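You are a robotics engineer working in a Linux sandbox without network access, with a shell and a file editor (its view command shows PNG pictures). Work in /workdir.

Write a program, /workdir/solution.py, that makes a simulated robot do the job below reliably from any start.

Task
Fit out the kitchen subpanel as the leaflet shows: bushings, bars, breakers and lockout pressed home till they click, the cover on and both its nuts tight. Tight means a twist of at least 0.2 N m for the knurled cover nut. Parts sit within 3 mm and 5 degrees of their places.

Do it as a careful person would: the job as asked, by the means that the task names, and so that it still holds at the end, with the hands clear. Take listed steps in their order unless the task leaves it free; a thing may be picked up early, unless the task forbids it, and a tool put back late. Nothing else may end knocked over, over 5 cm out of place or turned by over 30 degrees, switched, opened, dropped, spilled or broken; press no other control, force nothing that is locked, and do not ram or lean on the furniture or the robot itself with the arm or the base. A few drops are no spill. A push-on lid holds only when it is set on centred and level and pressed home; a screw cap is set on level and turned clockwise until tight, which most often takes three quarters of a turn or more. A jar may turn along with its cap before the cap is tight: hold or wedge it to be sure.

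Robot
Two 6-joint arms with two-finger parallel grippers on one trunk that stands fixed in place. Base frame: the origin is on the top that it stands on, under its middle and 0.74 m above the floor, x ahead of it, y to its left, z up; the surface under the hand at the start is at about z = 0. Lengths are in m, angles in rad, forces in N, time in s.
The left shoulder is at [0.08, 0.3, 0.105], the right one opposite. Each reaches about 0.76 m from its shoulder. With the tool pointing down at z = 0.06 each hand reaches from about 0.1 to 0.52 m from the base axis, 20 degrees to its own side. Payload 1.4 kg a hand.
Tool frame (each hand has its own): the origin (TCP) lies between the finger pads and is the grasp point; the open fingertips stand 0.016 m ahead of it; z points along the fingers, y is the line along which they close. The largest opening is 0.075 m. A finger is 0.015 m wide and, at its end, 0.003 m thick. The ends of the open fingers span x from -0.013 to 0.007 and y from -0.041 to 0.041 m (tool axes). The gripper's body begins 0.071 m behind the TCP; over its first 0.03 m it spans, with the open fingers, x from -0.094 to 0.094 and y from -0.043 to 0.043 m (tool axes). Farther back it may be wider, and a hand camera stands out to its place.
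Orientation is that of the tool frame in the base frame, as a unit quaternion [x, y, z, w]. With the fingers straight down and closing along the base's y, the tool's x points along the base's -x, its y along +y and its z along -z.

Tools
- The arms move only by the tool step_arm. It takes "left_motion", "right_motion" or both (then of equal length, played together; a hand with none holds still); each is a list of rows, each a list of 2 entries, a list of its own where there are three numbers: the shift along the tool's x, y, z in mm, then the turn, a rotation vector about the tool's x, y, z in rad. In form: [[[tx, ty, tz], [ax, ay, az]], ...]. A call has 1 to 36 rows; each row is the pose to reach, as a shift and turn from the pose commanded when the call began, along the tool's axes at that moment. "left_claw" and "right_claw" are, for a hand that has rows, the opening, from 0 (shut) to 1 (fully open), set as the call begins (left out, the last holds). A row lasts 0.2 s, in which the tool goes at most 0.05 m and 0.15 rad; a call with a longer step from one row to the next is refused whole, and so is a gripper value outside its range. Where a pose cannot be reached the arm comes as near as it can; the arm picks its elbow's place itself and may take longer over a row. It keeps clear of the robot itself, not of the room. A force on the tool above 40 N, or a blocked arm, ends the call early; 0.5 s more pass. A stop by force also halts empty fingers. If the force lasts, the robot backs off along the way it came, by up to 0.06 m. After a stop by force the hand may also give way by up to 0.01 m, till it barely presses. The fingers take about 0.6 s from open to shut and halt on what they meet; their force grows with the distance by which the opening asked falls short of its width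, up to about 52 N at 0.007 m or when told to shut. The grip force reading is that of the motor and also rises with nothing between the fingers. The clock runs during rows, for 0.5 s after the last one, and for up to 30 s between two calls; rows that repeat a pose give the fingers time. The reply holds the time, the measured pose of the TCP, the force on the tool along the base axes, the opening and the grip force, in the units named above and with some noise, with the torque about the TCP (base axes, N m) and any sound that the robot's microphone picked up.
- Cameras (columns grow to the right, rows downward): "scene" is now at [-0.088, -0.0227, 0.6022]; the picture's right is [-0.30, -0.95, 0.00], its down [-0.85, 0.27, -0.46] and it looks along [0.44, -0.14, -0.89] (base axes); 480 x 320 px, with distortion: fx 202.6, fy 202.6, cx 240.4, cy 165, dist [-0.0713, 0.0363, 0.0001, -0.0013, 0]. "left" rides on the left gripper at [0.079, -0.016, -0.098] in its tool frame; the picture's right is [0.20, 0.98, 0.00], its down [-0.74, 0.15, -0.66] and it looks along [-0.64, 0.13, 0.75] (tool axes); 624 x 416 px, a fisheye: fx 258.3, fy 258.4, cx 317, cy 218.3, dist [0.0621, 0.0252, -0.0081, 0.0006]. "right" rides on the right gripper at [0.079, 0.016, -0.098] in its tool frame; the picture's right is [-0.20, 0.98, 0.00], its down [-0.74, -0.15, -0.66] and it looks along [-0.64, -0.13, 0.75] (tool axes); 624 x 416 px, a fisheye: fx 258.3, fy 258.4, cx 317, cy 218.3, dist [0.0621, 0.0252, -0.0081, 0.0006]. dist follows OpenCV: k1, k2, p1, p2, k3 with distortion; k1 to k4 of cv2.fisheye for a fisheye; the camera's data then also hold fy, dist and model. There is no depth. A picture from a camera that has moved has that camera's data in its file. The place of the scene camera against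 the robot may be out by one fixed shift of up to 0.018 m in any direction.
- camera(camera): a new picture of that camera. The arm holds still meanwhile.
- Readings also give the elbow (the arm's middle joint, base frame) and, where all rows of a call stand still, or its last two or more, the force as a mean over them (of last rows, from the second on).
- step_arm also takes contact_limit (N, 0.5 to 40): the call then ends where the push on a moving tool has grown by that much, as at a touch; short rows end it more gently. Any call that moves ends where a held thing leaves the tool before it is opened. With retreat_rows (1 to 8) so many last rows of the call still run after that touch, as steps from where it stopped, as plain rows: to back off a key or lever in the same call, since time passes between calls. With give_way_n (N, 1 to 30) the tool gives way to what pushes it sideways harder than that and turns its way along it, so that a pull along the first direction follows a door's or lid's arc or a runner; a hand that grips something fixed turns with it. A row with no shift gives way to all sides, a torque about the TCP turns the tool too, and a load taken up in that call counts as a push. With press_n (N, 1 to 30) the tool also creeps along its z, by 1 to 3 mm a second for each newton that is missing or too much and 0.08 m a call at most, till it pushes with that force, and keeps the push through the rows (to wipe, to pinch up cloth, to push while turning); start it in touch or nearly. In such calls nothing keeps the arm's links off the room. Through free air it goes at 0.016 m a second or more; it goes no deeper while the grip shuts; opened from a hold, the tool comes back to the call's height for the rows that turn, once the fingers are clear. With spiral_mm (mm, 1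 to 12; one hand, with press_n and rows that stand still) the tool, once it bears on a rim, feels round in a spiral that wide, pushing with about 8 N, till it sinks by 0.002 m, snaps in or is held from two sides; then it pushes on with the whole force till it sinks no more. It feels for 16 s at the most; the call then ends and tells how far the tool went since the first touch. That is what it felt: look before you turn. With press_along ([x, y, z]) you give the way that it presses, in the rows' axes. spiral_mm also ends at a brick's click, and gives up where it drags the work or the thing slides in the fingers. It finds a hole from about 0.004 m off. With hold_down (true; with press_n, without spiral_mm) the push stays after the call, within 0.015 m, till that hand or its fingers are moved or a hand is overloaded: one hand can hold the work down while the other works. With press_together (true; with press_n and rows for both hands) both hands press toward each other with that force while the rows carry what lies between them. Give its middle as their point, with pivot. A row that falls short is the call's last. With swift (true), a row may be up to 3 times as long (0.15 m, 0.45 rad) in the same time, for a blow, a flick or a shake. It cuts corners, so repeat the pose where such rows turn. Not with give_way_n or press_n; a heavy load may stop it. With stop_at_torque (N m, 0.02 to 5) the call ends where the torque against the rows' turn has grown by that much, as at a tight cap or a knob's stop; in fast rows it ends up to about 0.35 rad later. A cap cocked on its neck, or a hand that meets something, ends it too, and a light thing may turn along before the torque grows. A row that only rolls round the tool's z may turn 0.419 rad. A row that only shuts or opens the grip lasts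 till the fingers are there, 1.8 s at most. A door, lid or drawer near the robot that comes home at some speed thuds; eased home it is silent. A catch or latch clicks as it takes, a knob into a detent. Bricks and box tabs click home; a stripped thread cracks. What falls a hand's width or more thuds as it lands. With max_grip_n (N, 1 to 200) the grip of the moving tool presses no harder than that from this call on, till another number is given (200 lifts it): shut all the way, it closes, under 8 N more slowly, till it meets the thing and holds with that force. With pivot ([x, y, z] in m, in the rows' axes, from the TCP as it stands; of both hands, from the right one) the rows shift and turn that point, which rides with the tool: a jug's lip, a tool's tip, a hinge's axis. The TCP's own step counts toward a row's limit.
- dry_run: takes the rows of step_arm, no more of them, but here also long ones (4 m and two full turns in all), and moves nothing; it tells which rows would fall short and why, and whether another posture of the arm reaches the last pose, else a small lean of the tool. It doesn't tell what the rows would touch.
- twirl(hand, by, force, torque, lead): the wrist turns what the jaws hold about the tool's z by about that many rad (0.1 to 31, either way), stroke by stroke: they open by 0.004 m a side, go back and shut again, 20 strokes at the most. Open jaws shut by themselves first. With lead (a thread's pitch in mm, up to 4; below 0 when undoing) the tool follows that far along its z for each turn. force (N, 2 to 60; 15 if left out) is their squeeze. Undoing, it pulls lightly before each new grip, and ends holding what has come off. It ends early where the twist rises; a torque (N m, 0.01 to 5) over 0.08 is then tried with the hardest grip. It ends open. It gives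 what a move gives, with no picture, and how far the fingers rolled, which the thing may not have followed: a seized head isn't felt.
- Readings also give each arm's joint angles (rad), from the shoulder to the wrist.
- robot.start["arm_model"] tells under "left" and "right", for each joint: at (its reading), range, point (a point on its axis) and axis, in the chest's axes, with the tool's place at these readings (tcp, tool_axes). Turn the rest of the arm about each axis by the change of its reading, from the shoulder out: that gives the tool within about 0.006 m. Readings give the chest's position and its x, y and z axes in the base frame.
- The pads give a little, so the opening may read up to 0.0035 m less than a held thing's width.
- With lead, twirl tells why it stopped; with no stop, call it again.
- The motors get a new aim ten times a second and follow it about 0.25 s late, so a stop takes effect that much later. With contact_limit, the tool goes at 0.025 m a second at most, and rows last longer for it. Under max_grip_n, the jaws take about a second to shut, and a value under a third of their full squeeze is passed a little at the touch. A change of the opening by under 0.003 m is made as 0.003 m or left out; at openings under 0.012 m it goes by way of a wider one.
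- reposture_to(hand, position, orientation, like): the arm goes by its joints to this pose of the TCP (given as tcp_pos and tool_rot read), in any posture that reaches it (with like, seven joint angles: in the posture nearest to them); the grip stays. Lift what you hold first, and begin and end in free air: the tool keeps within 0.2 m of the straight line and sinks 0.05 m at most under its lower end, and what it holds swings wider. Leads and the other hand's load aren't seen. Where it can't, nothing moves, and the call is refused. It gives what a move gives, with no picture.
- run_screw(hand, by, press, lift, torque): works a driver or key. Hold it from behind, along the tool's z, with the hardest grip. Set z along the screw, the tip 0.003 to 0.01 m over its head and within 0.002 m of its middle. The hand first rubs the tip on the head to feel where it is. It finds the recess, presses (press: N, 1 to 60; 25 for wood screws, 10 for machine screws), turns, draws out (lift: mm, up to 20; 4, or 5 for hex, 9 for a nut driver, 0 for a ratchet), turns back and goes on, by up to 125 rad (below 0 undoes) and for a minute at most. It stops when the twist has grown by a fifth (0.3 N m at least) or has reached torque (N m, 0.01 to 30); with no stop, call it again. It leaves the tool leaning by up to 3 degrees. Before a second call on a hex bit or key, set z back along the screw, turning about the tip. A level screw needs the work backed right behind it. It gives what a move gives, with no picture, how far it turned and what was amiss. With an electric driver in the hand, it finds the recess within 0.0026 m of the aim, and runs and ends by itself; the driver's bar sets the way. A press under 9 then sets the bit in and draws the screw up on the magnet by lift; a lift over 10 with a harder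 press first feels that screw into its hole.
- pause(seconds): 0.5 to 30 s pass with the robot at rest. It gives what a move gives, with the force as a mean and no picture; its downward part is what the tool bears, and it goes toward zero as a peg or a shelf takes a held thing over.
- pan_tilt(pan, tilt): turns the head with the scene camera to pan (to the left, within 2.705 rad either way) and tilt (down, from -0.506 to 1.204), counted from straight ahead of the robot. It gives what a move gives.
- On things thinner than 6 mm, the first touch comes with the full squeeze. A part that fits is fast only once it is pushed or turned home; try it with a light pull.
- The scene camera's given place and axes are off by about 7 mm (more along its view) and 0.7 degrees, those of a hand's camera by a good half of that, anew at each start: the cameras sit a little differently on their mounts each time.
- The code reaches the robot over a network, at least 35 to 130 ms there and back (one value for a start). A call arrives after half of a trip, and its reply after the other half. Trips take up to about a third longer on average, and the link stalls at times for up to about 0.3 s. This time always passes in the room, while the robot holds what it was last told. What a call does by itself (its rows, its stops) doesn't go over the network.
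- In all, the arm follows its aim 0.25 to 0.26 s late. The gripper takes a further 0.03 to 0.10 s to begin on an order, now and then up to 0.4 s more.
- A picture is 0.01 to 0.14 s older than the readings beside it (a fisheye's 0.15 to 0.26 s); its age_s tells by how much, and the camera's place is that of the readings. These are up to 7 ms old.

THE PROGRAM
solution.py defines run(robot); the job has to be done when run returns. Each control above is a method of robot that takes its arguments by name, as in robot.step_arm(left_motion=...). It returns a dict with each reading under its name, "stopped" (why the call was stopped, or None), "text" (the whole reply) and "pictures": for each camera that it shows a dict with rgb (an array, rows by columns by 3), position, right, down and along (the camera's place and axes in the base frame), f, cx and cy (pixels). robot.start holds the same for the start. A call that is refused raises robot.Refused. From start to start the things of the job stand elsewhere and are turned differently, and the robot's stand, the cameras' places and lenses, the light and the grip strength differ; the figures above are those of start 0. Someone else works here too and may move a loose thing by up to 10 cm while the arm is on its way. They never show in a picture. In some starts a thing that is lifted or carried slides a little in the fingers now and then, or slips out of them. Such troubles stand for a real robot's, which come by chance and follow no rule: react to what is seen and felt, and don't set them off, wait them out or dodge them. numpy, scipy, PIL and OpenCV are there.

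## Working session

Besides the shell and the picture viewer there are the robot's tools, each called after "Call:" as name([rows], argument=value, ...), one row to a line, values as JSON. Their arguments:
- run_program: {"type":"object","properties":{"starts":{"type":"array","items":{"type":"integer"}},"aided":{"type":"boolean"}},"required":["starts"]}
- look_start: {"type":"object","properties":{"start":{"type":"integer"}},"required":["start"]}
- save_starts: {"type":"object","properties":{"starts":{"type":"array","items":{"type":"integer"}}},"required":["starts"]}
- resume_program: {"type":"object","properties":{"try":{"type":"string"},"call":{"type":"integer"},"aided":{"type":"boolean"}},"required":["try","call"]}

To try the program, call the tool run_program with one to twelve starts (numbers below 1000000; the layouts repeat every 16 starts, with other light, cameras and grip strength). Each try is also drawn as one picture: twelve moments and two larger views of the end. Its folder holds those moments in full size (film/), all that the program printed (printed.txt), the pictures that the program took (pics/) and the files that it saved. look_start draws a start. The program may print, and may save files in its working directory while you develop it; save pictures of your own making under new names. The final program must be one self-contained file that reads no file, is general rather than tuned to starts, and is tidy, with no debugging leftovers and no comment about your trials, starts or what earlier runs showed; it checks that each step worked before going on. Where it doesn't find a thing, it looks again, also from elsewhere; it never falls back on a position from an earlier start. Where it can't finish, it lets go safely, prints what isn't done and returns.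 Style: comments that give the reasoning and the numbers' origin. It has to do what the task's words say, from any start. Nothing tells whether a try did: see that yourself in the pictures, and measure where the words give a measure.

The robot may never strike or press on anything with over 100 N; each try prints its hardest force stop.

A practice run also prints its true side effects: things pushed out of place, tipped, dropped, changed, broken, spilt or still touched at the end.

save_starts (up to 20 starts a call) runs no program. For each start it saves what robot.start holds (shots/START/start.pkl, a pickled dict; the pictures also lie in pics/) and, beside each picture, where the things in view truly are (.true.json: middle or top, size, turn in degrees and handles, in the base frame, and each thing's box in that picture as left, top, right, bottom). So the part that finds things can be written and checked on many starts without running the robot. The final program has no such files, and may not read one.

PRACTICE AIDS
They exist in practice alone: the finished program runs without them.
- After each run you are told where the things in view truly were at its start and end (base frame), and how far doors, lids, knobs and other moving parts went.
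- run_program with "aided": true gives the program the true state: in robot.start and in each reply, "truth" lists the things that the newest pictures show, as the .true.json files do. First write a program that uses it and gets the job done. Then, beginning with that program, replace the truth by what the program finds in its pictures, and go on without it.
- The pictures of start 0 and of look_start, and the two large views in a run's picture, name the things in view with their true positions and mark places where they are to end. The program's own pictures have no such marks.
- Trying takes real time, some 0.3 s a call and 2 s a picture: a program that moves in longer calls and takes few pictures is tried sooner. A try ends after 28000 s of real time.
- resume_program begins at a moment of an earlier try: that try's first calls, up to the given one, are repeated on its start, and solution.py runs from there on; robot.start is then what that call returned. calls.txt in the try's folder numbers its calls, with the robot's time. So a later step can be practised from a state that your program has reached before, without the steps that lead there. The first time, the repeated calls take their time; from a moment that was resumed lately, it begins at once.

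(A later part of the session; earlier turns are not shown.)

```bash
cd /workdir; python dev/sum.py 025_start120 1280 1524 | cut -c1-170 | head -60; cat src/c_vision2.py
```

```text
## 025_start120
[1283s p225 m466] at grasp [-0.3 -0.5 0.2] [-2.3 2.1 0.7]
[1285s p225 m467] gripped 11.2 11.4 [ 0. -0.3 0.5] [-2.9 1. 1.5]
[1285s p226 m467] hold 0.69 160 [-0. -0.1 0.2 0.5 0.3 0.9]
[1292s p226 m471] DROPPED blue ('carry', np.float64(0.53)) [ 0.359 -0.289 0.166]
[1292s p226 m471] TROUBLE the blue has slipped out
[1292s p226 m471] ckpt 697 trouble
[1308s p229 m474] new bushing [ 0.365 -0.267 0.035] -179 up [0.99 0. 0.16] 22.0
[1308s p229 m474] survey right [-0.11 1.05 -0.79 -0.11 -0.03 -0.03] missing ['blue']
[1321s p230 m475] survey right [-0.34 1.44 -1.31 -0.08 -0.03 -0.05] missing ['blue']
[1329s p231 m476] survey right [-0.13 0.86 -0.57 0.06 -0.04 0.78] missing ['blue']
[1334s p232 m477] see bushing -0.12 0.6 46 0.33 [-0.2 0.2 -0.5 1. 19.9 0. ]
[1334s p232 m477] see blue -0.28 0.44 60 0.35 [ 8.2 -9.3 1.3 0. 0.1 33.8]
[1334s p232 m477] survey right [-0.03 1.92 -1.74 -0.14 -0.03 -0.12] missing ['blue']
[1341s p233 m478] survey right [ 1.1 0.95 -0.75 0.25 -0.05 -0.03] missing ['blue']
[1344s p234 m479] survey right [ 1.09 1.37 -1.23 -0.09 -0.03 -0.82] missing ['blue']
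[1350s p235 m480] see yellow -0.42 0.63 39 0.37 [-1.3 -3. -0.6 -0.1 0. 1.2]
[1350s p235 m480] survey right [-1.1 1.05 -0.8 -0.1 -0.03 -0.03] missing ['blue']
[1358s p236 m482] survey left [-0.19 0.88 -0.65 0.21 -0.05 0.02] missing ['blue']
[1361s p237 m483] survey left [-0.2 1.39 -1.27 -0.08 -0.06 0.03] missing ['blue']
[1364s p238 m484] survey left [ 0.06 0.81 -0.51 0.14 -0.06 0.81] missing ['blue']
[1368s p239 m485] survey left [ 0.01 1.89 -1.73 -0.11 -0.06 0.06] missing ['blue']
[1372s p240 m486] survey left [-0.43 0.9 -0.68 0.22 -0.06 0.01] missing ['blue']
[1382s p241 m488] new blue [ 0.311 -0.472 -0.002] 2 up [-0. 0. 1.] -1.8
[1382s p241 m488] survey right [-0.11 1.05 -0.79 -0.11 -0.03 -0.03] missing ['blue']
[1398s p242 m489] see bushing -0.16 0.29 94 0.26 [ 1.1 3.5 -15.7 5.4 1.2 2.3]
[1398s p242 m489] survey right [-0.34 1.44 -1.31 -0.08 -0.03 -0.05] missing ['blue', 'bushing']
[1409s p243 m490] survey right [-0.13 0.86 -0.57 0.06 -0.04 0.78] missing ['blue', 'bushing']
[1413s p244 m491] see blue -0.39 0.93 40 0.35 [ 3.4 -0.7 -2.2 -0.1 -0.1 0.7]
[1413s p244 m491] survey right [-0.03 1.92 -1.74 -0.14 -0.03 -0.12] missing ['blue', 'bushing']
[1422s p245 m492] survey right [ 1.1 0.95 -0.75 0.25 -0.05 -0.03] missing ['blue', 'bushing']
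[1426s p246 m493] survey right [ 1.09 1.37 -1.23 -0.09 -0.03 -0.82] missing ['blue', 'bushing']
[1432s p247 m494] survey right [-1.1 1.05 -0.8 -0.1 -0.03 -0.03] missing ['blue', 'bushing']
[1439s p248 m496] survey left [-0.19 0.88 -0.65 0.21 -0.05 0.02] missing ['blue', 'bushing']
[1442s p249 m497] survey left [-0.2 1.39 -1.27 -0.08 -0.06 0.03] missing ['blue', 'bushing']
[1446s p250 m498] survey left [ 0.06 0.81 -0.51 0.14 -0.06 0.81] missing ['blue', 'bushing']
[1449s p251 m499] survey left [ 0.01 1.89 -1.73 -0.11 -0.06 0.06] missing ['blue', 'bushing']
[1453s p252 m500] survey left [-0.43 0.9 -0.68 0.22 -0.06 0.01] missing ['blue', 'bushing']
[1461s p253 m502] pick right blue 35 [ 0.8 2.1 0.2 0. -0. 0.4] z -0.8 cost 0.3 lean 0.0 0.0 play 3.5 -9
[1485s p253 m509] at grasp [-0.3 0.7 1.2] [ 2.8 -1. 2.2]
[1487s p253 m510] gripped 11.2 11.4 [-0.1 0.6 1.2] [-1.6 0.6 1.1]
[1487s p254 m510] hold 0.82 159 [0.1 0.3 0.5 0.4 0.2 1.2]
[1494s p255 m512] held 955 0.81 [ 0. -0.2 0.3] 0.82 [ 0.1 -0.2 0.1] 11.2
[1494s p255 m512] box 0.7 1112 [ 0.3 0.1 -0.5 0.1 0. 0.1]
[1494s p255 m512] align blue 62 [ 1.5 -1.4 0.2 0.1 -0.1 -0.1]
[1497s p256 m514] held 955 0.81 [ 0.1 -0.2 0.1] 0.81 [ 0.1 -0.2 -0.1] 11.2
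[1497s p256 m514] box 0.73 1064 [ 0.8 0.8 -0.6 0.1 -0. 0.2]
[1497s p256 m514] align blue 16 [ 0.4 -0.2 -1. -0.1 0.2 -0.1]
[1499s p256 m516] ckpt 772 aligned
[1504s p256 m519] lowered (0, 0) [-0.8 -0.8 1.2 -0.2 -0.2 0.1] [-4.4 -1.3 -1.8]
[1506s p256 m520] press 14 [-11.7 -1.3 73.4] [-3.1 -2.3 13.8] 11.2
[1508s p256 m521] note right None ['heard: snap']
[1508s p256 m521] press 21 [-10.6 -1.1 72. ] [ 2.1 1.8 21.4] 11.2
[1514s p257 m525] box 0.73 1134 [ 0.1 0.3 -0.1 0.1 0. 0.1]
[1514s p257 m525] check 0.96 135 [-0.2 1.2 0.3 1. 0.2 1.1]
[1514s p257 m525] DONE blue in place 1
[1514s p257 m525] ===== 9 white cpu 348
[1514s p257 m525] ckpt 782
[1519s p258 m526] pick right white 37 [-0. 0.7 3. -0. -0. 0. ] z 0.4 cost 0.41 lean 0.1 0.0 play 3.5 -9
[1524s p258 m528] TROUBLE the way is out of reach


# ----------------------------------------------------------------------------
# Finding: patches of a thing's colour give places to try; there its whole
# colouring is matched for a rough pose, which the edge fit then has to confirm.
# ----------------------------------------------------------------------------

BENCH = np.array([(0.0, -0.78), (0.75, 0.48)])  # the bench top ahead of the robot: least and greatest x, y

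# For each kind: the colour that gives it away, that patch's middle and width (mm), the angle after
# which it looks the same (degrees), and how far its middle may be from where the patch seems to be.
Mark = namedtuple("Mark", "colour middle width period span")
MARKS = dict(box=Mark("green", (-30, -52, 22), 30, 360, 30), cover=Mark("label", (-68, 0, 3), 30, 360, 24),
             bushing=Mark("orange", (0, 0, 16), 26, 0, 9), nut=Mark("brass", (0, 0, 9), 22, 0, 9),
             neutral=Mark("white", (0, 0, 10), 14, 180, 33), ground=Mark("green", (0, 0, 8), 14, 180, 33),
             lockout=Mark("red", (0, 0, 14), 20, 180, 21), main=Mark("black", (0, 0, 40), 50, 360, 30),
             yellow=Mark("yellow", (0, 0, 51), 24, 360, 21), blue=Mark("blue", (0, 0, 51), 24, 360, 21),
             white=Mark("white", (0, 0, 40), 28, 360, 30))
BREAKERS, BARS = ("main", "yellow", "blue", "white"), ("neutral", "ground")
LEANING = (0.5, 0.8, 1.1, -0.5, -0.8, -1.1)
FEW = 28  # fewer edge points than this can't tell whether a thing is there


def grid(xs, ys):
    return np.stack(np.meshgrid(xs, ys, indexing="ij"), -1).reshape(-1, 2)


def on_bench(xy):
    return ((xy >= BENCH[0]) & (xy <= BENCH[1])).all(-1)


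def overlap(thing, others):
    """Whether the thing's core, at its middle's height or just above the bench, lies where another thing already is."""
    core = apply(thing.T, thing.shape.middle + np.outer((-0.6, -0.3, 0, 0.3, 0.6), thing.shape.half * (1, 1, 0)))
    return any(other.distance(np.vstack([core, core * (1, 1, 0) + UP * max(other.foot + MM, thing.foot + 4 * MM * (thing.foot > 9 * MM))])).min()
               < (15 if other.kind == "leaflet" else 2) * MM for other in others)


def same_places(kind, T):
    """The poses that a part may have at the place T."""
    period = MARKS[kind].period or 15
    return [T @ flat(0, 0, yaw * DEG) for yaw in range(0, 360, period)]


def nearest_rest(kind, T):
    """The pose T in the axes that suit its nearest way to lie, and that way's entry in RESTS."""
    places = same_places(kind, T) if MARKS[kind].period else [T @ flat(0, 0, math.atan2(T[2, 1], T[2, 0]) * (abs(T[2, 2]) < 0.99))]
    return max(((S, *rest) for S in places for rest in RESTS[kind]), key=lambda option: round(option[0][2, :3] @ option[1], 6))


def settled(kind, T):
    """A part's fitted pose, levelled if it is within 8 degrees of one of its ways to lie."""
    (T, up, _), middle = nearest_rest(kind, T), pose(SHAPES[kind].middle)
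    return T @ middle @ pose(R=turn_onto(up, T[2, :3])) @ inv(middle) if T[2, :3] @ up > 0.99 else T


def doubt(kind, T, others):
    """What to take off a pose's mark.  Most parts land upright, all but the nearly square lockout,
    and none stays aslant with nothing to lean on."""
    T, up, turns = nearest_rest(kind, T)
    skin = apply(T, SHAPES[kind].points)
    aslant = T[2, :3] @ up < 0.97 and clearance(np.c_[skin, np.zeros(len(skin))], others) > 4 * MM
    return 0.05 * turns * (kind != "lockout") + 0.15 * aslant


class Finder:
    """Looks for things in one view.  After an upset they needn't stand upright, nor on the bench."""

    def __init__(self, view, upset=False):
        self.view, self.upset, self.maps = view, upset, {}
        # Brightness and colour cast differ from picture to picture; the bench's wood is the standard.
        rgb = cv2.GaussianBlur(view.rgb, (0, 0), 0.7)
        spots = np.c_[grid(*np.linspace(*BENCH, 90).T), np.zeros(90 * 90)]
        u, v = view.pixel(spots[view.shows(spots)]).round().astype(int).T
        wood = rgb[v, u][np.linalg.norm((tint(rgb[v, u]) - tint(COLOURS["wood"]))[:, 1:], axis=1) < 0.22]
        self.tint = tint(rgb * (np.divide(COLOURS["wood"], np.median(wood, axis=0)) if len(wood) > 50 else 1))

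    def likeness(self, colour):
        """From 0 to 1 for each pixel: how well it passes for that material, lit or in shade.
        Saturation changes with the light far more than hue does."""
        if colour not in self.maps:
            level, a, b = tint(COLOURS[colour])
            strength = math.hypot(a, b)
            light, x, y = np.moveaxis(self.tint, -1, 0)
            darkest = level - (0.3 if colour in ("white", "paper") else 0.6)  # darker white would be grey
            brightest = level + (0.75 if colour == "black" and self.upset else 0.3)  # a fallen breaker's side mirrors the lamps
            off = ((light - np.clip(light, darkest, brightest)) / 0.12) ** 2 \
                + (((a * x + b * y) / strength - strength) / (0.05 + 0.19 * strength)) ** 2 \
                + ((a * y - b * x) / strength / (0.05 + 0.06 * strength)) ** 2
            self.maps[colour] = np.float32(1 / (1 + (off / 3) ** 2))
        return self.maps[colour]

    def evidence(self, colour, X):
        """For each point: up to 1 where it shows in that colour, down to -1 where bare wood shows, 0 if hidden."""
        if ("evidence", colour) not in self.maps:
            own = self.likeness(colour)
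            wood = self.likeness("wood")
            self.maps["evidence", colour] = (own - 0.3 * (1 - own) - 0.7 * wood * (1 - own)) * self.view.free
        uv = self.view.pixel(X).astype(np.float32)
        return cv2.remap(self.maps["evidence", colour], uv, None, cv2.INTER_LINEAR, borderValue=0)

    def patches(self, kind, others, most=6, within=np.inf):
        """Middles of the clearest patches of the kind's colour that none of the other things explains."""
        mark, cell = MARKS[kind], 4 * MM
        xs, ys = (np.arange(a, b, cell) for a, b in BENCH.T)
        X = np.c_[grid(xs, ys), np.full(len(xs) * len(ys), mark.middle[2] * MM)]
        level = np.zeros(len(X), np.float32)
        eye = self.view.place[:3, 3]
        behind = eye + (X - eye) * eye[2] / (eye[2] - X[0, 2])  # beyond the bench there is wall, as pale as a part
        seen = np.flatnonzero(self.view.shows(X) & on_bench(behind[:, :2]) & (np.linalg.norm(X - eye, axis=1) < within))
        uv = self.view.pixel(X[seen])
        u, v = uv.round().astype(int).T
        level[seen] = self.likeness(mark.colour)[v, u] * (1 - 0.7 * self.likeness("wood")[v, u])
        coloured = level[seen] > 0.15
        if coloured.any():
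            explained = self.view.trace(others, uv[coloured]).thing >= 0
            if self.upset:  # only what has about the same colour explains a patch, give or take some pixels
                explained = np.any([np.linalg.norm((self.view.trace(others, uv[coloured] + d).tint - tint(COLOURS[mark.colour])) * (0.4, 1, 1), axis=1) < 0.4
                                    for d in grid((-4, 0, 4), (-4, 0, 4))], axis=0) & explained
            level[seen[coloured]] *= ~explained
        level = cv2.GaussianBlur(level.reshape(len(xs), len(ys)), (0, 0), 0.35 * mark.width * MM / cell).ravel()
        found = []
        while len(found) < most and level.max() > 0.17:
            found.append(X[level.argmax()])
            level[np.linalg.norm(X - found[-1], axis=1) < (mark.span + mark.width / 2) * MM] = 0
        return found

    def pattern(self, thing, others):
        """Points on the thing's visible skin and just outside its outline, in its own axes, by colour."""
        view, eye = self.view, self.view.place[:3, 3]
        uv = view.pixel(apply(thing.T, thing.shape.points))
        cell = max(1.0, np.sqrt(np.ptp(uv, axis=0).prod() / (3000 if thing.shape.radius > 0.1 else 350)))
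        us, vs = (np.arange(a - 2.5 * cell, b + 2.5 * cell, cell) for a, b in zip(uv.min(0), uv.max(0)))
        uv = grid(us, vs)
        hits, clear = view.trace([thing] + others, uv), view.trace([thing], uv).thing < 0
        skin = hits.thing == 0
        ring = clear & (hits.thing < 0) & (cv2.dilate(np.uint8(skin).reshape(len(us), -1), np.ones((5, 5))).ravel() > 0)
        depth = np.where(skin, hits.depth, norm(thing.middle - eye))
        P = apply(inv(thing.T), eye + view.rays(uv) * depth[:, None])
        colours = np.array([s.colour for s in thing.shape.solids])[hits.solid * skin]
        return {c: P[skin & (colours == c)] for c in set(colours[skin])}, P[ring]

    def match(self, thing, others, shifts):
        """How well the thing's colouring fits at each level shift of its pose, from -1 to 1."""
        (skin, ring), key = self.pattern(thing, others), MARKS[thing.kind].colour
        if not skin:
            return np.full(len(shifts), -1.0)
        total, weights = 0, 0
        for colour, P in skin.items():  # a small patch of its own colour tells more than its size
            weight = np.sqrt(len(P)) * (2 if colour == key else 1)
            total += weight * self.evidence(colour, apply(thing.T, P[::1 + len(P) // 150]) + shifts[:, None]).mean(1)
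            weights += weight
        if len(ring) == 0:
            return total / weights
        spill = self.evidence(key, apply(thing.T, ring[::1 + len(ring) // 150]) + shifts[:, None])
        return total / weights - np.maximum(spill, 0).mean(1)

    def poses_at(self, kind, patch, others, turns=None, rest=np.eye(4)):
        """The likeliest poses, each with its match, of a thing that lies like `rest` with its mark in line with that patch."""
        mark, eye = MARKS[kind], self.view.place[:3, 3]
        spot, period = apply(rest, np.array(mark.middle) * MM), mark.period if abs(rest[2, 2]) > 0.99 else 360
        patch = eye + (patch - eye) * (spot[2] - eye[2]) / (patch[2] - eye[2])
        steps = np.linspace(-1, 1, 11) * mark.span * MM
        shifts = np.c_[grid(steps, steps), np.zeros(len(steps) ** 2)]
        found = []
        for yaw in np.arange(-period / 2, period / 2 + 1e-3 * (not period), 12) * DEG if turns is None else turns:
            T = flat(*(patch - rot(UP * yaw) @ spot)[:2], yaw) @ rest
            scores = self.match(Thing(kind, T), others, shifts)
            found.append((scores.max(), yaw, shifted(T, shifts[scores.argmax()])))
        best = []
        for score, yaw, T in sorted(found, key=lambda f: -f[0]):
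            if all(abs(wrap(yaw - other, (period or 360) * DEG)) > 20 * DEG for _, other, _ in best):
                best.append((score, yaw, T))
        return [(score, T) for score, _, T in best[:3] if score > best[0][0] - 0.15]

    def any_poses_at(self, kind, patch, others):
        """The same for a part that may lie in any way, on whatever is under it.  A breaker may lean on its neighbour."""
        hit = self.view.trace(others, self.view.pixel(patch[None]))
        ground = max(0, self.view.place[2, 3] + hit.depth[0] * unit(patch - self.view.place[:3, 3])[2])
        ups = [up for up, _ in RESTS[kind]] + [(0, math.sin(a), math.cos(a)) for a in LEANING if kind in BREAKERS]
        found = [self.poses_at(kind, patch, others, rest=raised(laid(kind, turn_onto(up, UP)), ground)) for up in ups]
        best = max(poses[0][0] for poses in found)
        return [(score, T) for poses in found for score, T in poses[:2] if score > best - 0.3]

    def confirm(self, kind, T, others, reaches=(7, 5, 3, 2, 2)):
        """Fits the edges from a rough pose.  Returns a mark out of 1 for edges and colouring, and the fit."""
        thing = Thing(kind, T)
        spread = spread_of(6, 3, 8 if thing.tipped or thing.foot > 12 * MM else 1, 10)
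        fit = self.view.fit(thing, others, spread_for(T, spread), reaches)
        match = self.match(Thing(kind, fit.T), others, np.zeros((1, 3)))[0] if fit.count >= FEW else 0.0
        return (2 * fit.share + match) / 3 * np.clip(match / 0.25, 0, 1), fit

    def best_of(self, kind, poses, others):
        """The best of several rough poses.  Shadows mislead the rough pose of a fallen part, so the best three get a wider try."""
        tried = sorted(((self.confirm(kind, T, others), T) for T in poses), key=lambda t: -t[0][0])
        wider = [self.confirm(kind, T, others, (14, 10, 7, 5, 3, 2, 2)) for (mark, _), T in tried[:3] if self.upset and mark > 0.35]
        return max([first for first, _ in tried] + wider, key=lambda t: t[0] - doubt(kind, t[1].T, others), default=(0.0, None))

    def face(self, thing, others):
        """A breaker's ends differ only by its handle and screw, so the evidence of views is added up."""
        if thing.kind in BREAKERS and thing.facing < 0.25:
            (mark, fit), (turned, other) = (self.confirm(thing.kind, thing.T @ flat(0, 0, a), others) for a in (0, np.pi))
            thing.facing += (mark - turned) * min(1.0, fit.count / 200) ** 2
            if thing.facing < 0:
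                thing.T, thing.facing = other.T, -thing.facing

    def refind(self, thing, others):
        """Whether a known thing is there (above 0) or gone (below 0), and its fit.  From one posture to the next it
        seems to move some mm.  In shade its colours may fail to match, so many good edges will do alone."""
        def surety(tried):
            mark, fit = tried
            return max(min(mark - 0.42, fit.share - 0.45), (fit.share - 0.72) if fit.count >= 45 else -1)

        kind, best = thing.kind, self.confirm(thing.kind, thing.T, others)
        patch = apply(thing.T, np.array(MARKS[kind].middle) * MM)
        if surety(best) < 0.2:
            turns = np.array([-12, 0, 12] if MARKS[kind].period or thing.tipped else [0]) * DEG
            poses = self.poses_at(kind, patch, others, turns, raised(thing.T, -thing.foot * (thing.foot < 9 * MM)))
            best = max([best] + [self.confirm(kind, T, others) for _, T in poses], key=surety)
        if thing.unsure:
            other = self.best_of(kind, [T for _, T in self.any_poses_at(kind, patch, others)], others)
            gain = other[0] - doubt(kind, other[1].T, others) - best[0] + doubt(kind, best[1].T, others)
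            best = other if gain > 0.02 and surety(other) > 0 else best
        return surety(best), best[1]

    def search(self, kind, others, within):
        """The things of that kind that show, apart from the other things, the best first."""
        found = []
        for patch in self.patches(kind, others, within=within):
            things = [thing for _, thing in found]
            if self.view.trace(things, self.view.pixel(patch[None]) + grid((-3, 3), (-3, 3))).thing.max() >= 0:
                continue
            poses = (self.any_poses_at if self.upset else self.poses_at)(kind, patch, others + things)
            mark, fit = self.best_of(kind, [T for match, T in poses if match > 0.05], others + things)
            if mark > 0.56 and fit.count >= 45 and not overlap(Thing(kind, fit.T), others + things):
                found.append((mark, Thing(kind, fit.T)))
        return [thing for _, thing in sorted(found, key=lambda f: -f[0])]

    def leaflet(self, box):
        """The leaflet stands behind the box: its pale lower margin, with wood before and beside it."""
        slant = SHAPES["leaflet"].lean
        edge = [(0, y, z) for y in np.linspace(-0.2, 0.2, 30) for z in (0.003, 0.009)]
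        sides = [(0, y, z) for y in (-0.207, -0.2, 0.2, 0.207) for z in np.linspace(0.01, 0.25, 14)]
        around = [(x, y, 0) for y in np.linspace(-0.22, 0.22, 30) for x in (-0.006, -0.018)]
        around += [(0, y, z) for y in (-0.23, -0.217, 0.217, 0.23) for z in np.linspace(0.0, 0.1, 12)]
        places = apply(box.T, np.c_[grid(np.arange(0.11, 0.31, 0.005), np.arange(-0.2, 0.12, 0.006)), np.zeros(40 * 54)])
        hidden = copy.copy(self.view)
        hidden.free = self.view.free.copy()
        hidden.hide(apply(box.T, box.shape.points), 1)
        paper = (self.likeness("paper") * (self.tint[..., 0] > tint(COLOURS["wood"])[0]) - self.likeness("wood")) * hidden.free
        best = (-np.inf, None)
        for yaw in yaw_of(box.T) + np.arange(-25, 26, 2.5) * DEG:
            inner, outer = (cv2.remap(paper, self.view.pixel(np.array(P) @ slant @ rot(UP * yaw).T + places[:, None])
                                      .astype(np.float32), None, cv2.INTER_LINEAR).mean(1) for P in (edge + sides, around))
            k = (inner - outer).argmax()
            best = max(best, (inner[k] - outer[k], flat(*places[k, :2], yaw)), key=lambda b: b[0])
        return best
```

```bash
cd /workdir; cat src/c_vision.py; sed -n 1,199p src/b_shapes.py
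```

```text
# ----------------------------------------------------------------------------
# Seeing: a shape is laid over a picture and moved until its edges lie on the
# picture's edges.  That gives its pose against the camera to a few tenths of a
# millimetre, whatever the arm's readings are worth.
# ----------------------------------------------------------------------------

class Thing:
    """A shape at a pose in the base frame."""

    def __init__(self, kind, T, shape=None):
        self.kind, self.T, self.shape = kind, T, shape or SHAPES[kind]
        self.seen_in = None  # the view that its pose comes from
        self.facing = 0.0    # how much better it has fitted this way round than turned about
        self.shunned = []    # poses of the hand from which it wasn't seen or wasn't got
        self.unsure = False  # it may have fallen over, so each look tries all the ways to lie
        self.by_box = None   # its pose in the box's axes, if it can only be seen from elsewhere

    def at(self, T):
        return Thing(self.kind, T, self.shape)

    @property
    def middle(self):
        return apply(self.T, self.shape.middle)

    @property
    def foot(self):
        return apply(self.T, self.shape.points)[:, 2].min()

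    @property
    def tipped(self):
        return tilt_of(self.T) > 5 * DEG

    def distance(self, points):
        return self.shape.distance(apply(inv(self.T), points))


# share: how many of the edge points that should show were found; count: how many should show.
Fit = namedtuple("Fit", "T information share count")
Trace = namedtuple("Trace", "depth thing solid tint")


class View:
    """A picture, where its camera is believed to be, and which pixels the hand leaves free."""

    def __init__(self, pic, place):
        self.lens, self.place = Lens(pic), place
        self.rgb = pic["rgb"].astype(np.float32)
        self.light = tint(cv2.GaussianBlur(self.rgb, (0, 0), 0.8))[..., 0]
        self.free = np.ones(self.rgb.shape[:2], np.uint8)
        if self.lens.fisheye:  # its picture is a disc as wide as the frame
            self.free = cv2.circle(0 * self.free, self.lens.c.round().astype(int), self.lens.size[0] // 2 - 6, 1, -1)

    def pixel(self, X):
        return self.lens.pixel(apply(inv(self.place), X))

    def rays(self, uv):
        return self.lens.ray(uv) @ self.place[:3, :3].T

    def hide(self, points, rim=2):
        """Marks what a convex body with these points hides."""
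        hull = cv2.convexHull(self.pixel(points).round().astype(np.int32))
        cv2.fillConvexPoly(self.free, hull, 0)
        cv2.polylines(self.free, [hull], True, 0, 2 * rim)

    def inside(self, X):
        X = apply(inv(self.place), X)
        uv = self.lens.pixel(X)
        return (X[:, 2] > 0.3 * np.linalg.norm(X, axis=1)) & (uv > 2).all(1) & (uv < np.subtract(self.lens.size, 3)).all(1)

    def shows(self, X):
        ok = self.inside(X)
        u, v = self.pixel(X[ok]).round().astype(int).T
        ok[ok] = self.free[v, u] > 0
        return ok

    def trace(self, things, uv):
        """What the pixels should show if the things stood on the bare bench."""
        rays, eye, n = self.rays(uv), self.place[:3, 3], len(uv)
        out = Trace(np.full(n, np.inf), np.full(n, -1), np.zeros(n, int), np.tile(tint(COLOURS["wood"]), (n, 1)))
        for i, thing in enumerate(things):
            to = thing.middle - eye
            near = np.flatnonzero(to @ to - np.maximum(rays @ to, 0) ** 2 < thing.shape.radius ** 2)
            if len(near):
                depth, solid, face = thing.shape.cast(apply(inv(thing.T), eye), rays[near] @ thing.T[:3, :3])
                first = depth < out.depth[near]
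                near, solid, top = near[first], solid[first], np.abs(thing.T[2, :3]).argmax()
                out.depth[near], out.thing[near], out.solid[near] = depth[first], i, solid
                out.tint[near] = thing.shape.tint[solid] - thing.shape.shade[solid] * (face[first, None] != top)
        return out

    def normals(self, X, D):
        """The pixels of edge points, the normals of their edges, and how broadside the edges are seen."""
        uv = self.pixel(X)
        along = (self.pixel(X + 1e-4 * D) - uv) / 1e-4
        broad = np.linalg.norm(along, axis=1) * np.linalg.norm(X - self.place[:3, 3], axis=1) / self.lens.f[0]
        return uv, unit(along)[:, ::-1] * (-1, 1), broad

    def outline(self, thing, others):
        """The thing's edge points that should show as a step in colour:
        points, normals in the picture, the steps, and weights."""
        eye = self.place[:3, 3]
        edges = thing.shape.edges(apply(inv(thing.T), eye))
        shown = self.shows(apply(thing.T, edges[0]))
        P, D, K, weight = (column[shown] for column in edges)
        X = apply(thing.T, P)
        uv, N, broad = self.normals(X, D @ thing.T[:3, :3].T)
        hits = self.trace([thing] + others, np.vstack([uv + s * N for s in (-0.3, 0.3, -1.6, 1.6)]))
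        depth, which, solid, colour = (a.reshape(4, len(P), *a.shape[1:]) for a in hits)
        own = (which[:2] == 0) & (solid[:2] == K)
        hidden = ~own & (depth[:2] < np.linalg.norm(X - eye, axis=1) - 3 * MM)
        # The lens blurs edges that lie close together into one step, of which this edge must make a fair part.
        own_step, step = colour[1] - colour[0], colour[3] - colour[2]
        alone = np.linalg.norm(step - own_step, axis=1) < 0.5 * np.linalg.norm(step, axis=1)
        # A mere change of shade carries a gleam and shifts with the light.
        mere_shade = np.abs(own_step[:, 1:]).max(1) + np.maximum(np.abs(own_step[:, 0]) - SHADE, 0) < 1e-3
        ok = own.any(0) & ~hidden.any(0) & (broad > 0.3) & (np.linalg.norm(step, axis=1) > 0.17) \
            & (alone | ~mere_shade & ((own_step * step).sum(1) > 0.35 * (step ** 2).sum(1)))
        # Bare metal mirrors the room, so only the picture can tell on which side of its edge it is brighter.
        shiny = thing.shape.shiny[K] & ok
        if shiny.any():
            before, after = (map_coordinates(self.light, (uv + s * N)[shiny].T[::-1], order=1, mode="nearest") for s in (-2, 2))
            step[shiny, 0] = after - before
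            step[shiny] = unit(step[shiny] + 1e-6) * np.maximum(np.linalg.norm(step[shiny], axis=1, keepdims=True), 0.25)
        return P[ok], N[ok], step[ok], (weight * np.minimum(1, broad) * np.where(alone & (shiny | ~mere_shade), 1, 0.3))[ok]

    def find_edges(self, uv, N, step, reach):
        """Along each normal: how far off the expected step in colour lies, and how clear it is."""
        s = np.arange(-reach - 1.5, reach + 1.6, 0.5)
        profile = 0
        for aside in (-1, 0, 1):
            at = (uv[:, None] + s[:, None] * N[:, None] + aside * (N[:, None, ::-1] * (1, -1))).astype(np.float32)
            profile = profile + cv2.remap(self.rgb, at, None, cv2.INTER_CUBIC, borderMode=cv2.BORDER_REPLICATE) / 3
        colour, s, i = tint(np.maximum(profile, 0)), s[2:-2], np.arange(len(uv))
        # The lens spreads an edge so that about 0.45 of a sure step lies within two pixels.
        rise = np.einsum("nsc,nc->ns", colour[:, 4:] - colour[:, :-4], step / (0.45 * (step ** 2).sum(1) + 1e-9)[:, None])
        peak = np.pad((rise[:, 1:-1] >= rise[:, :-2]) & (rise[:, 1:-1] > rise[:, 2:]), ((0, 0), (1, 1)))
        score = peak * np.clip(rise, 0, 1) * np.exp(-0.5 * (s / reach) ** 2)
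        j = score.argmax(1)
        # In logs the peak leans to the dark side, so the edge is placed by the plain values.
        across = profile[i, np.minimum(j + 5, len(s) + 3)] - profile[i, np.maximum(j - 1, 0)]
        plain = np.einsum("nsc,nc->ns", profile[:, 4:] - profile[:, :-4], across)
        mass = np.maximum(plain - 0.5 * plain[i, j, None], 0) * (np.abs(s - s[j, None]) <= 1.6)
        found = (score[i, j] > 0.12) & (mass.sum(1) > 0)
        return (mass * s).sum(1) / (mass.sum(1) + 1e-9), found * np.clip(rise[i, j], 0, 1)

    def adjust(self, T, spread, outline, reaches):
        """Moves the pose T, known to within `spread` (a twist of sigmas), onto the picture's edges,
        seeking them within ever fewer pixels."""
        start, prior = T, np.diag(np.asarray(spread, float) ** -2.0)
        fit = Fit(T, np.zeros((6, 6)), 0.0, 0)
        for reach in reaches:
            P, N, step, weight = outline(T)
            if len(P) < 10:
                return Fit(T, np.zeros((6, 6)), 0.0, len(P))
            local = inv(self.place) @ T
            X = apply(local, P)
            off, clear = self.find_edges(self.lens.pixel(X), N, step, reach)
            A = np.einsum("na,nak->nk", N, self.lens.slope(X)) @ local[:3, :3]
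            J, d = np.c_[A, np.cross(P, A)], np.zeros(6)
            # An edge is good to half a pixel, but neighbours err alike: count 60 points at most.
            trust, weight = weight, weight * clear * min(1, 60 / weight.sum()) / 0.5 ** 2
            for scale in reach * np.array([1.0, 0.6, 0.4, 0.3, 0.3]):
                w = weight / (1 + ((off - J @ d) / scale) ** 2) ** 2
                information = (J.T * w) @ J
                d = np.linalg.solve(information + prior, J.T @ (w * off) + prior @ twist_to(T, start))
            T = moved(T, d)
            fit = Fit(T, information, float(np.average((np.abs(off - J @ d) < 0.9) & (clear > 0.25), weights=trust)), len(P))
        return fit

    def fit(self, thing, others, spread, reaches=(6, 4, 2.5, 2)):
        """The steps at a bar's end are a few mm apart and easily taken for one another, so a bar gets several starts."""
        shifts = np.array([0, -3.5, 3.5, -7, 7] if thing.kind in BARS else [0]) * MM
        fits = [self.adjust(thing.T @ pose((0, y, 0)), spread, lambda T: self.outline(thing.at(T), others), reaches) for y in shifts]
        return max(fits, key=lambda fit: fit.share - 0.025 * (twist_to(thing.T, fit.T)[1] / spread[1]) ** 2)

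    def edges_on(self, thing, others):
        """Like `outline`, but the edges that this very picture shows on the thing, screws and print included."""
        root = np.sqrt(cv2.GaussianBlur(self.rgb, (0, 0), 0.8) + 12)  # in roots the grain is the same everywhere
        gy, gx = np.gradient(root, axis=(0, 1))
        strength = np.sqrt((gx * gx + gy * gy).sum(2))
        v, u = np.nonzero((strength > 0.16) & (self.free > 0))
        turn = np.arctan2(2 * (gx * gy).sum(2), (gx * gx - gy * gy).sum(2))[v, u] / 2
        uv, N = np.c_[u, v].astype(float), np.c_[np.cos(turn), np.sin(turn)]

        def beside(image, s):
            return map_coordinates(image, (uv + s * N).T[::-1], order=1, mode="nearest")

        ridge = strength[v, u] > np.maximum(beside(strength, -1), beside(strength, 1))
        uv, N = uv[ridge], N[ridge]
        step = np.stack([beside(channel, 2) - beside(channel, -2) for channel in np.moveaxis(tint(root ** 2 - 12), 2, 0)], 1)
        off, clear = self.find_edges(uv, N, step, 1.5)
        uv = uv + off[:, None] * N
        sides = [self.trace([thing] + others, uv + s * N) for s in (-2.5, 0, 2.5)]
        depth = np.min([np.where(side.thing == 0, side.depth, np.inf) for side in sides], 0)
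        ok = np.isfinite(depth) & (clear > 0.5) & (np.abs(off) < 1)
        P = apply(inv(thing.T), self.place[:3, 3] + self.rays(uv[ok]) * depth[ok, None])
        return P, N[ok], step[ok], np.minimum(1, np.linalg.norm(step[ok], axis=1) / 0.3)


def spread_of(shift, height, tilt, turn):
    """Sigmas of a pose, from mm and degrees."""
    return np.array([shift * MM, shift * MM, height * MM, tilt * DEG, tilt * DEG, turn * DEG])


def spread_for(T, spread):
    """Sigmas along and about the outer axes, as sigmas in T's own."""
    return np.sqrt(np.kron(np.eye(2), T[:3, :3].T) ** 2 @ spread ** 2)


# ----------------------------------------------------------------------------
# The things as blocks and upright discs.  Sizes are in mm, measured from many
# hand-camera pictures of the parts.  Each thing's origin is the middle of its
# foot, and its axes are those of the box once it is fitted: x to the back,
# y to the left.
# ----------------------------------------------------------------------------

# How the hand cameras show an upward face of each material (sRGB).
COLOURS = dict(wood=(135, 115, 88), grey=(70, 68, 63), rim=(116, 111, 101), lid=(135, 132, 124), black=(44, 41, 38),
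               white=(163, 154, 140), steel=(115, 110, 100), mirror=(115, 110, 100), hole=(23, 19, 13), copper=(103, 56, 32),
               green=(44, 96, 50), yellow=(170, 132, 27), blue=(49, 74, 128), orange=(170, 82, 37),
               bore=(53, 23, 10), red=(161, 51, 43), brass=(126, 87, 30), paper=(191, 181, 164),
               card=(107, 100, 87), label=(205, 173, 40), hollow=(48, 7, 5))
# The light comes from above: upright faces are this much darker, in logs, but for those that the bench lights up.
SHADE, LIT_SIDES = 0.4, dict(white=0.12, green=0.12, rim=0.0)


def tint(rgb):
    """Log brightness and two log colour ratios; a shadow changes only the first."""
    r, g, b = np.moveaxis(np.log(np.asarray(rgb, np.float32) + 12), -1, 0)
    return np.stack([(r + g + b) / 3, 1.5 * (r - g), 1.2 * ((r + g) / 2 - b)], -1)


Solid = namedtuple("Solid", "round colour lo hi sharp")  # sharp: its edges show well enough to fit


def block(colour, x, y, z, sharp=True):
    """x, y and z are ranges; one number h stands for -h to h."""
    lo, hi = np.array([sorted(r) if np.ndim(r) else (-r, r) for r in (x, y, z)], float).T * MM
    return Solid(False, colour, lo, hi, sharp)


def disc(colour, x, y, r, z, sharp=True):
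    return block(colour, (x - r, x + r), (y - r, y + r), z, sharp)._replace(round=True)


def frame(colour, x, y, wall, z, sharp=True):
    """Four walls inside the ranges x and y."""
    return [block(colour, (x[0], x[0] + wall), y, z, sharp), block(colour, (x[1] - wall, x[1]), y, z, sharp),
            block(colour, x, (y[0], y[0] + wall), z, sharp), block(colour, x, (y[1] - wall, y[1]), z, sharp)]


class Shape:
    """Solids, with points along their edges to look for in a picture.
    With `slant`, the whole leans back by that much x for each z."""

    def __init__(self, solids, spacing=2.5 * MM, slant=0.0):
        self.solids = solids
        self.lean, self.unlean = (np.eye(3) + np.outer(UP, (s, 0, 0)) for s in (slant, -slant))
        self.round, self.shiny = np.array([s.round for s in solids]), np.array([s.colour == "mirror" for s in solids])
        self.lo, self.hi = np.array([s.lo for s in solids]), np.array([s.hi for s in solids])
        self.tint = tint([COLOURS[s.colour] for s in solids])
        self.shade = np.outer([LIT_SIDES.get(s.colour, SHADE) for s in solids], (1, 0, 0))
        lo, hi = (self.lo @ self.lean).min(0), (self.hi @ self.lean).max(0)
        self.middle, self.half, self.radius = (lo + hi) / 2, (hi - lo) / 2, norm(hi - lo) / 2
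        # Points along one straight edge err alike, so each of a long edge's counts less.
        rows = [(P, D, np.full(len(P), k), np.full(len(P), 0.6 if s.round else min(1, 2 / len(P) ** 0.5)), faces)
                for k, s in enumerate(solids) for P, D, faces in self._edges_of(s, spacing)]
        P, D, K, weight, faces = (np.concatenate(column) for column in zip(*rows))
        sharp = np.array([s.sharp for s in solids])[K]
        self.points = P @ self.lean
        self.fixed_edges = (self.points[sharp], unit(D @ self.lean)[sharp], K[sharp], weight[sharp])
        self.faces = faces[sharp] @ self.unlean.T

    @staticmethod
    def _edges_of(s, spacing):
        """Each edge's points, directions, and the normals of the two faces that meet in it."""
        size, middle = s.hi - s.lo, (s.lo + s.hi) / 2
        printed = size[2] < 0.5 * MM
        if s.round:
            a = np.linspace(0, 2 * np.pi, max(16, int(4 * size[0] / spacing)), endpoint=False)
            out, along = np.c_[np.cos(a), np.sin(a), 0 * a], np.c_[-np.sin(a), np.cos(a), 0 * a]
            for end in (1,) if printed else (-1, 1):
                yield middle + (out + end * UP) * size / 2, along, np.stack([out, 0 * out + end * UP], 1)
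            return
        for axis in range(3):
            length, along = size[axis] - 2 * MM, np.eye(3)[axis]  # corners are blurred: keep 1 mm from them
            n = int(length / spacing * (1.7 if length < 13 * MM else 1))
            for signs in itertools.product((-1, 1), (1,) if printed else (-1, 1)) if n > 0 else ():
                corner, steps = np.insert(signs, axis, 0), ((np.arange(n) + 0.5) / n - 0.5) * length
                yield (middle + corner * size / 2 + np.outer(steps, along), np.tile(along, (n, 1)),
                       np.tile(np.delete(np.diag(corner), axis, 0), (n, 1, 1)))

    def edges(self, eye):
        """Points, their directions, solids and weights on the edges that face the eye, the discs' outlines included."""
        front = np.einsum("nfk,nk->nf", self.faces, eye - self.fixed_edges[0]).max(1) > 0
        parts = [[column[front] for column in self.fixed_edges]]
        for k, s in enumerate(self.solids):
            if s.round and s.sharp and s.hi[2] - s.lo[2] > 4 * MM:
                middle, r = (s.lo + s.hi)[:2] / 2, (s.hi[0] - s.lo[0]) / 2
                v = eye[:2] - middle
                z = s.lo[2] + (s.hi[2] - s.lo[2]) * np.array([0.2, 0.4, 0.6, 0.8])
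                for a in np.arctan2(v[1], v[0]) + np.array([-1, 1]) * np.arccos(r / max(r, norm(v))):
                    xy = middle + r * np.array([np.cos(a), np.sin(a)])
                    parts.append((np.c_[np.tile(xy, (4, 1)), z], np.tile(UP, (4, 1)), np.full(4, k), np.ones(4)))
        return [np.concatenate(column) for column in zip(*parts)]

    def cast(self, eye, rays):
        """Where rays first hit: the distance, the solid and the axis of the face."""
        eye, rays = eye @ self.unlean, rays @ self.unlean + 1e-12
        best, solid, face = np.full(len(rays), np.inf), np.zeros(len(rays), int), np.zeros(len(rays), int)
        per = np.ascontiguousarray(1 / rays.T)
        level = (rays[:, :2] ** 2).sum(1)
        for k, s in enumerate(self.solids):
            a, b = (s.lo - eye)[:, None] * per, (s.hi - eye)[:, None] * per
            near, far = np.minimum(a, b), np.maximum(a, b)
            if s.round:
                c, r = ((s.lo + s.hi) / 2 - eye)[:2], (s.hi[0] - s.lo[0]) / 2
                ahead = rays[:, :2] @ c
                square = ahead ** 2 - level * (c @ c - r * r)
                root = np.sqrt(np.maximum(square, 0))
                near[:2], far[:2] = np.where(square > 0, (ahead - root) / level, np.inf), (ahead + root) / level
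            t = near.max(0)
            hit = (t < far.min(0)) & (t > 0) & (t < best)
            best[hit], solid[hit], face[hit] = t[hit], k, near[:, hit].argmax(0)
        return best, solid, face

    def distance(self, points):
        """From each point to the nearest solid; below zero inside one."""
        out = np.abs((points @ self.unlean)[:, None] - (self.lo + self.hi) / 2)
        over = out - (self.hi - self.lo) / 2
        if self.round.any():
            rim = np.hypot(out[:, self.round, 0], out[:, self.round, 1]) - (self.hi - self.lo)[self.round, 0] / 2
            over[:, self.round, 0], over[:, self.round, 1] = rim, -1.0
        over[..., 0] /= norm(self.lean[2])
        return (np.linalg.norm(np.maximum(over, 0), axis=2) + np.minimum(over.max(2), 0)).min(1)


FLOOR, RIM, STUD_TOP = 16.0, 62.0, 76.0
HOLES = [(-68.0, y) for y in (90.0, 30.0, -30.0, -90.0)]
HOLDERS = dict(neutral=(-30.0, 52.0), ground=(-30.0, -52.0))
STUDS = [(-30.0, 119.0), (-30.0, -119.0)]
RAIL_X, RAIL_FLOOR, PITCH = 45.0, 19.5, 28.0


def box_solids():
    solids = [block("grey", 98, 133, (14, FLOOR), sharp=False)] + frame("rim", (-100, 100), (-135, 135), 3, (13, RIM))
    solids += frame("grey", (-97, 97), (-132, 132), 0.05, (FLOOR, RIM - 0.05), sharp=False)  # the walls are dark inside
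    solids += [block("wood", x, 159, (0, 12), sharp=False) for x in ((-46, -17), (57, 86))]
    solids += [disc("hole", x, y, 11.1, (FLOOR, FLOOR + 0.05)) for x, y in HOLES]
    for colour, (x, y) in zip(("white", "green"), HOLDERS.values()):
        solids += frame(colour, (x - 11.2, x + 11.2), (y - 44.2, y + 44.2), 4, (FLOOR, 25))
        solids += [block(colour, (x - 10, x + 10), (y - 43, y + 43), (FLOOR, 17), sharp=False)]
    for x, y in STUDS:
        solids += [disc("grey", x, y, 6.6, (FLOOR, RIM)), disc("white", x, y, 3, (RIM, STUD_TOP))]
    solids += [block("black", (2, 88), 112, (FLOOR, RAIL_FLOOR), sharp=False),
               block("black", (2, 6), 116.5, (FLOOR, 31)), block("black", (84, 88), 116.5, (FLOOR, 31), sharp=False),
               block("copper", (47, 69.4), 106.4, (RAIL_FLOOR, RAIL_FLOOR + 0.3))]
    solids += [block("black", (3, 87), (k * PITCH - 1, k * PITCH + 1), (FLOOR, 27)) for k in (-4, -3, -2, -1, 0, 1, 2, 4)]
    return solids


def breaker_solids(body, top, half, handle, screws):
    return [block(body, 37.8, half, (0, 40)), block(top, 23, half, (40, 56)),
            block("black", (-14.1, -5.8), handle, (56, 67))] + [disc("steel", -30.5, y, 4.3, (40, 40.4)) for y in screws]


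def bar_solids(colour):
    return [block(colour, 7, 40, (0, 12.3)), block("mirror", 5.2, 37.8, (12.3, 21.6))]


SHAPES = {kind: Shape(solids) for kind, solids in dict(
    bushing=[disc("orange", 0, 0, 9.7, (0, 10.5)), disc("orange", 0, 0, 15, (10.5, 21.3)),
             disc("bore", 0, 0, 7.7, (21.3, 21.35), sharp=False)],
    neutral=bar_solids("white"), ground=bar_solids("green"),
    main=breaker_solids("black", "black", 26.3, 19.5, (-14, 14)),
    yellow=breaker_solids("black", "yellow", 12.4, 5.7, (0,)),
    blue=breaker_solids("black", "blue", 12.4, 5.7, (0,)),
    white=breaker_solids("white", "white", 12.4, 5.7, (0,)),
    cover=[block("lid", (-105, 20), 140, (0, 3)), block("lid", (69.4, 105), 140, (0, 3)),
           block("lid", (20, 69.4), (112.4, 140), (0, 3)), block("lid", (20, 69.4), (-140, -112.4), (0, 3)),
           block("black", (-19.7, -6.5), 34.3, (3, 30)), block("label", (-81.7, -53.9), 40, (3, 3.1)),
           block("white", (73.7, 83.2), 110, (3, 3.1))] + [disc("hole", x, y, 3.8, (3, 3.05)) for x, y in STUDS],
    nut=[disc("brass", 0, 0, 12.5, (0, 13.7)), disc("bore", 0, 0, 3.3, (13.7, 13.75))],
    lockout=[block("red", 8, 23.4, (0, 20)), block("hollow", 4.2, 19.5, (-0.02, 0), sharp=False)]).items()}
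SHAPES["box"] = Shape(box_solids(), 4 * MM)
# The leaflet stands on a plate, its origin in the middle of its lower edge, with a prop behind it.
SHAPES["leaflet"] = Shape([block("paper", (0, 3), 210, (0, 259)), block("card", (3, 190), 210, (0, 2)),
                           block("card", (3, 90), 160, (2, 130), sharp=False)], 8 * MM, slant=0.52)
# The robot's own feet: the head's mast, and each arm's plate and pedestal.
SHAPES["mast"] = Shape([disc("grey", -30, 0, 55, (0, 600), sharp=False)])
SHAPES["pedestal"] = Shape([block("black", 32, 102, (0, 5), sharp=False), disc("black", 0, 0, 48, (0, 150), sharp=False)])
# The room that a parked arm takes, from its base along its swing.
SHAPES["parked arm"] = Shape([block("black", (-60, 300), 65, (120, 480), sharp=False)])

# The ways in which a part can lie: the direction of its own that then points up, and how many times it has
# to be turned over from there.  A bushing on its side may also rest on its spigot, tilted by 27 degrees.
RESTS = dict(bushing=[((1, 0, 0), 1), ((0.89, 0, 0.45), 1), ((0, 0, -1), 2)], nut=[((1, 0, 0), 1)], cover=[],
             lockout=[((1, 0, 0), 1), ((0, 1, 0), 1), ((0, 0, -1), 2)],
             **dict.fromkeys(("neutral", "ground"), [((1, 0, 0), 1), ((0, 0, -1), 2)]),
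             **dict.fromkeys(("main", "yellow", "blue", "white"), [(up, 1) for up in ((0, 1, 0), (0, -1, 0), (1, 0, 0), (-1, 0, 0))]))
RESTS = {kind: [((0, 0, 1), 0)] + rests for kind, rests in RESTS.items()}


def laid(kind, R):
    """The pose of a part that is turned like that and touches the bench, with its middle over the origin."""
    return pose(-(R @ SHAPES[kind].middle) * (1, 1, 0) - UP * (SHAPES[kind].points @ R[2]).min(), R)
```

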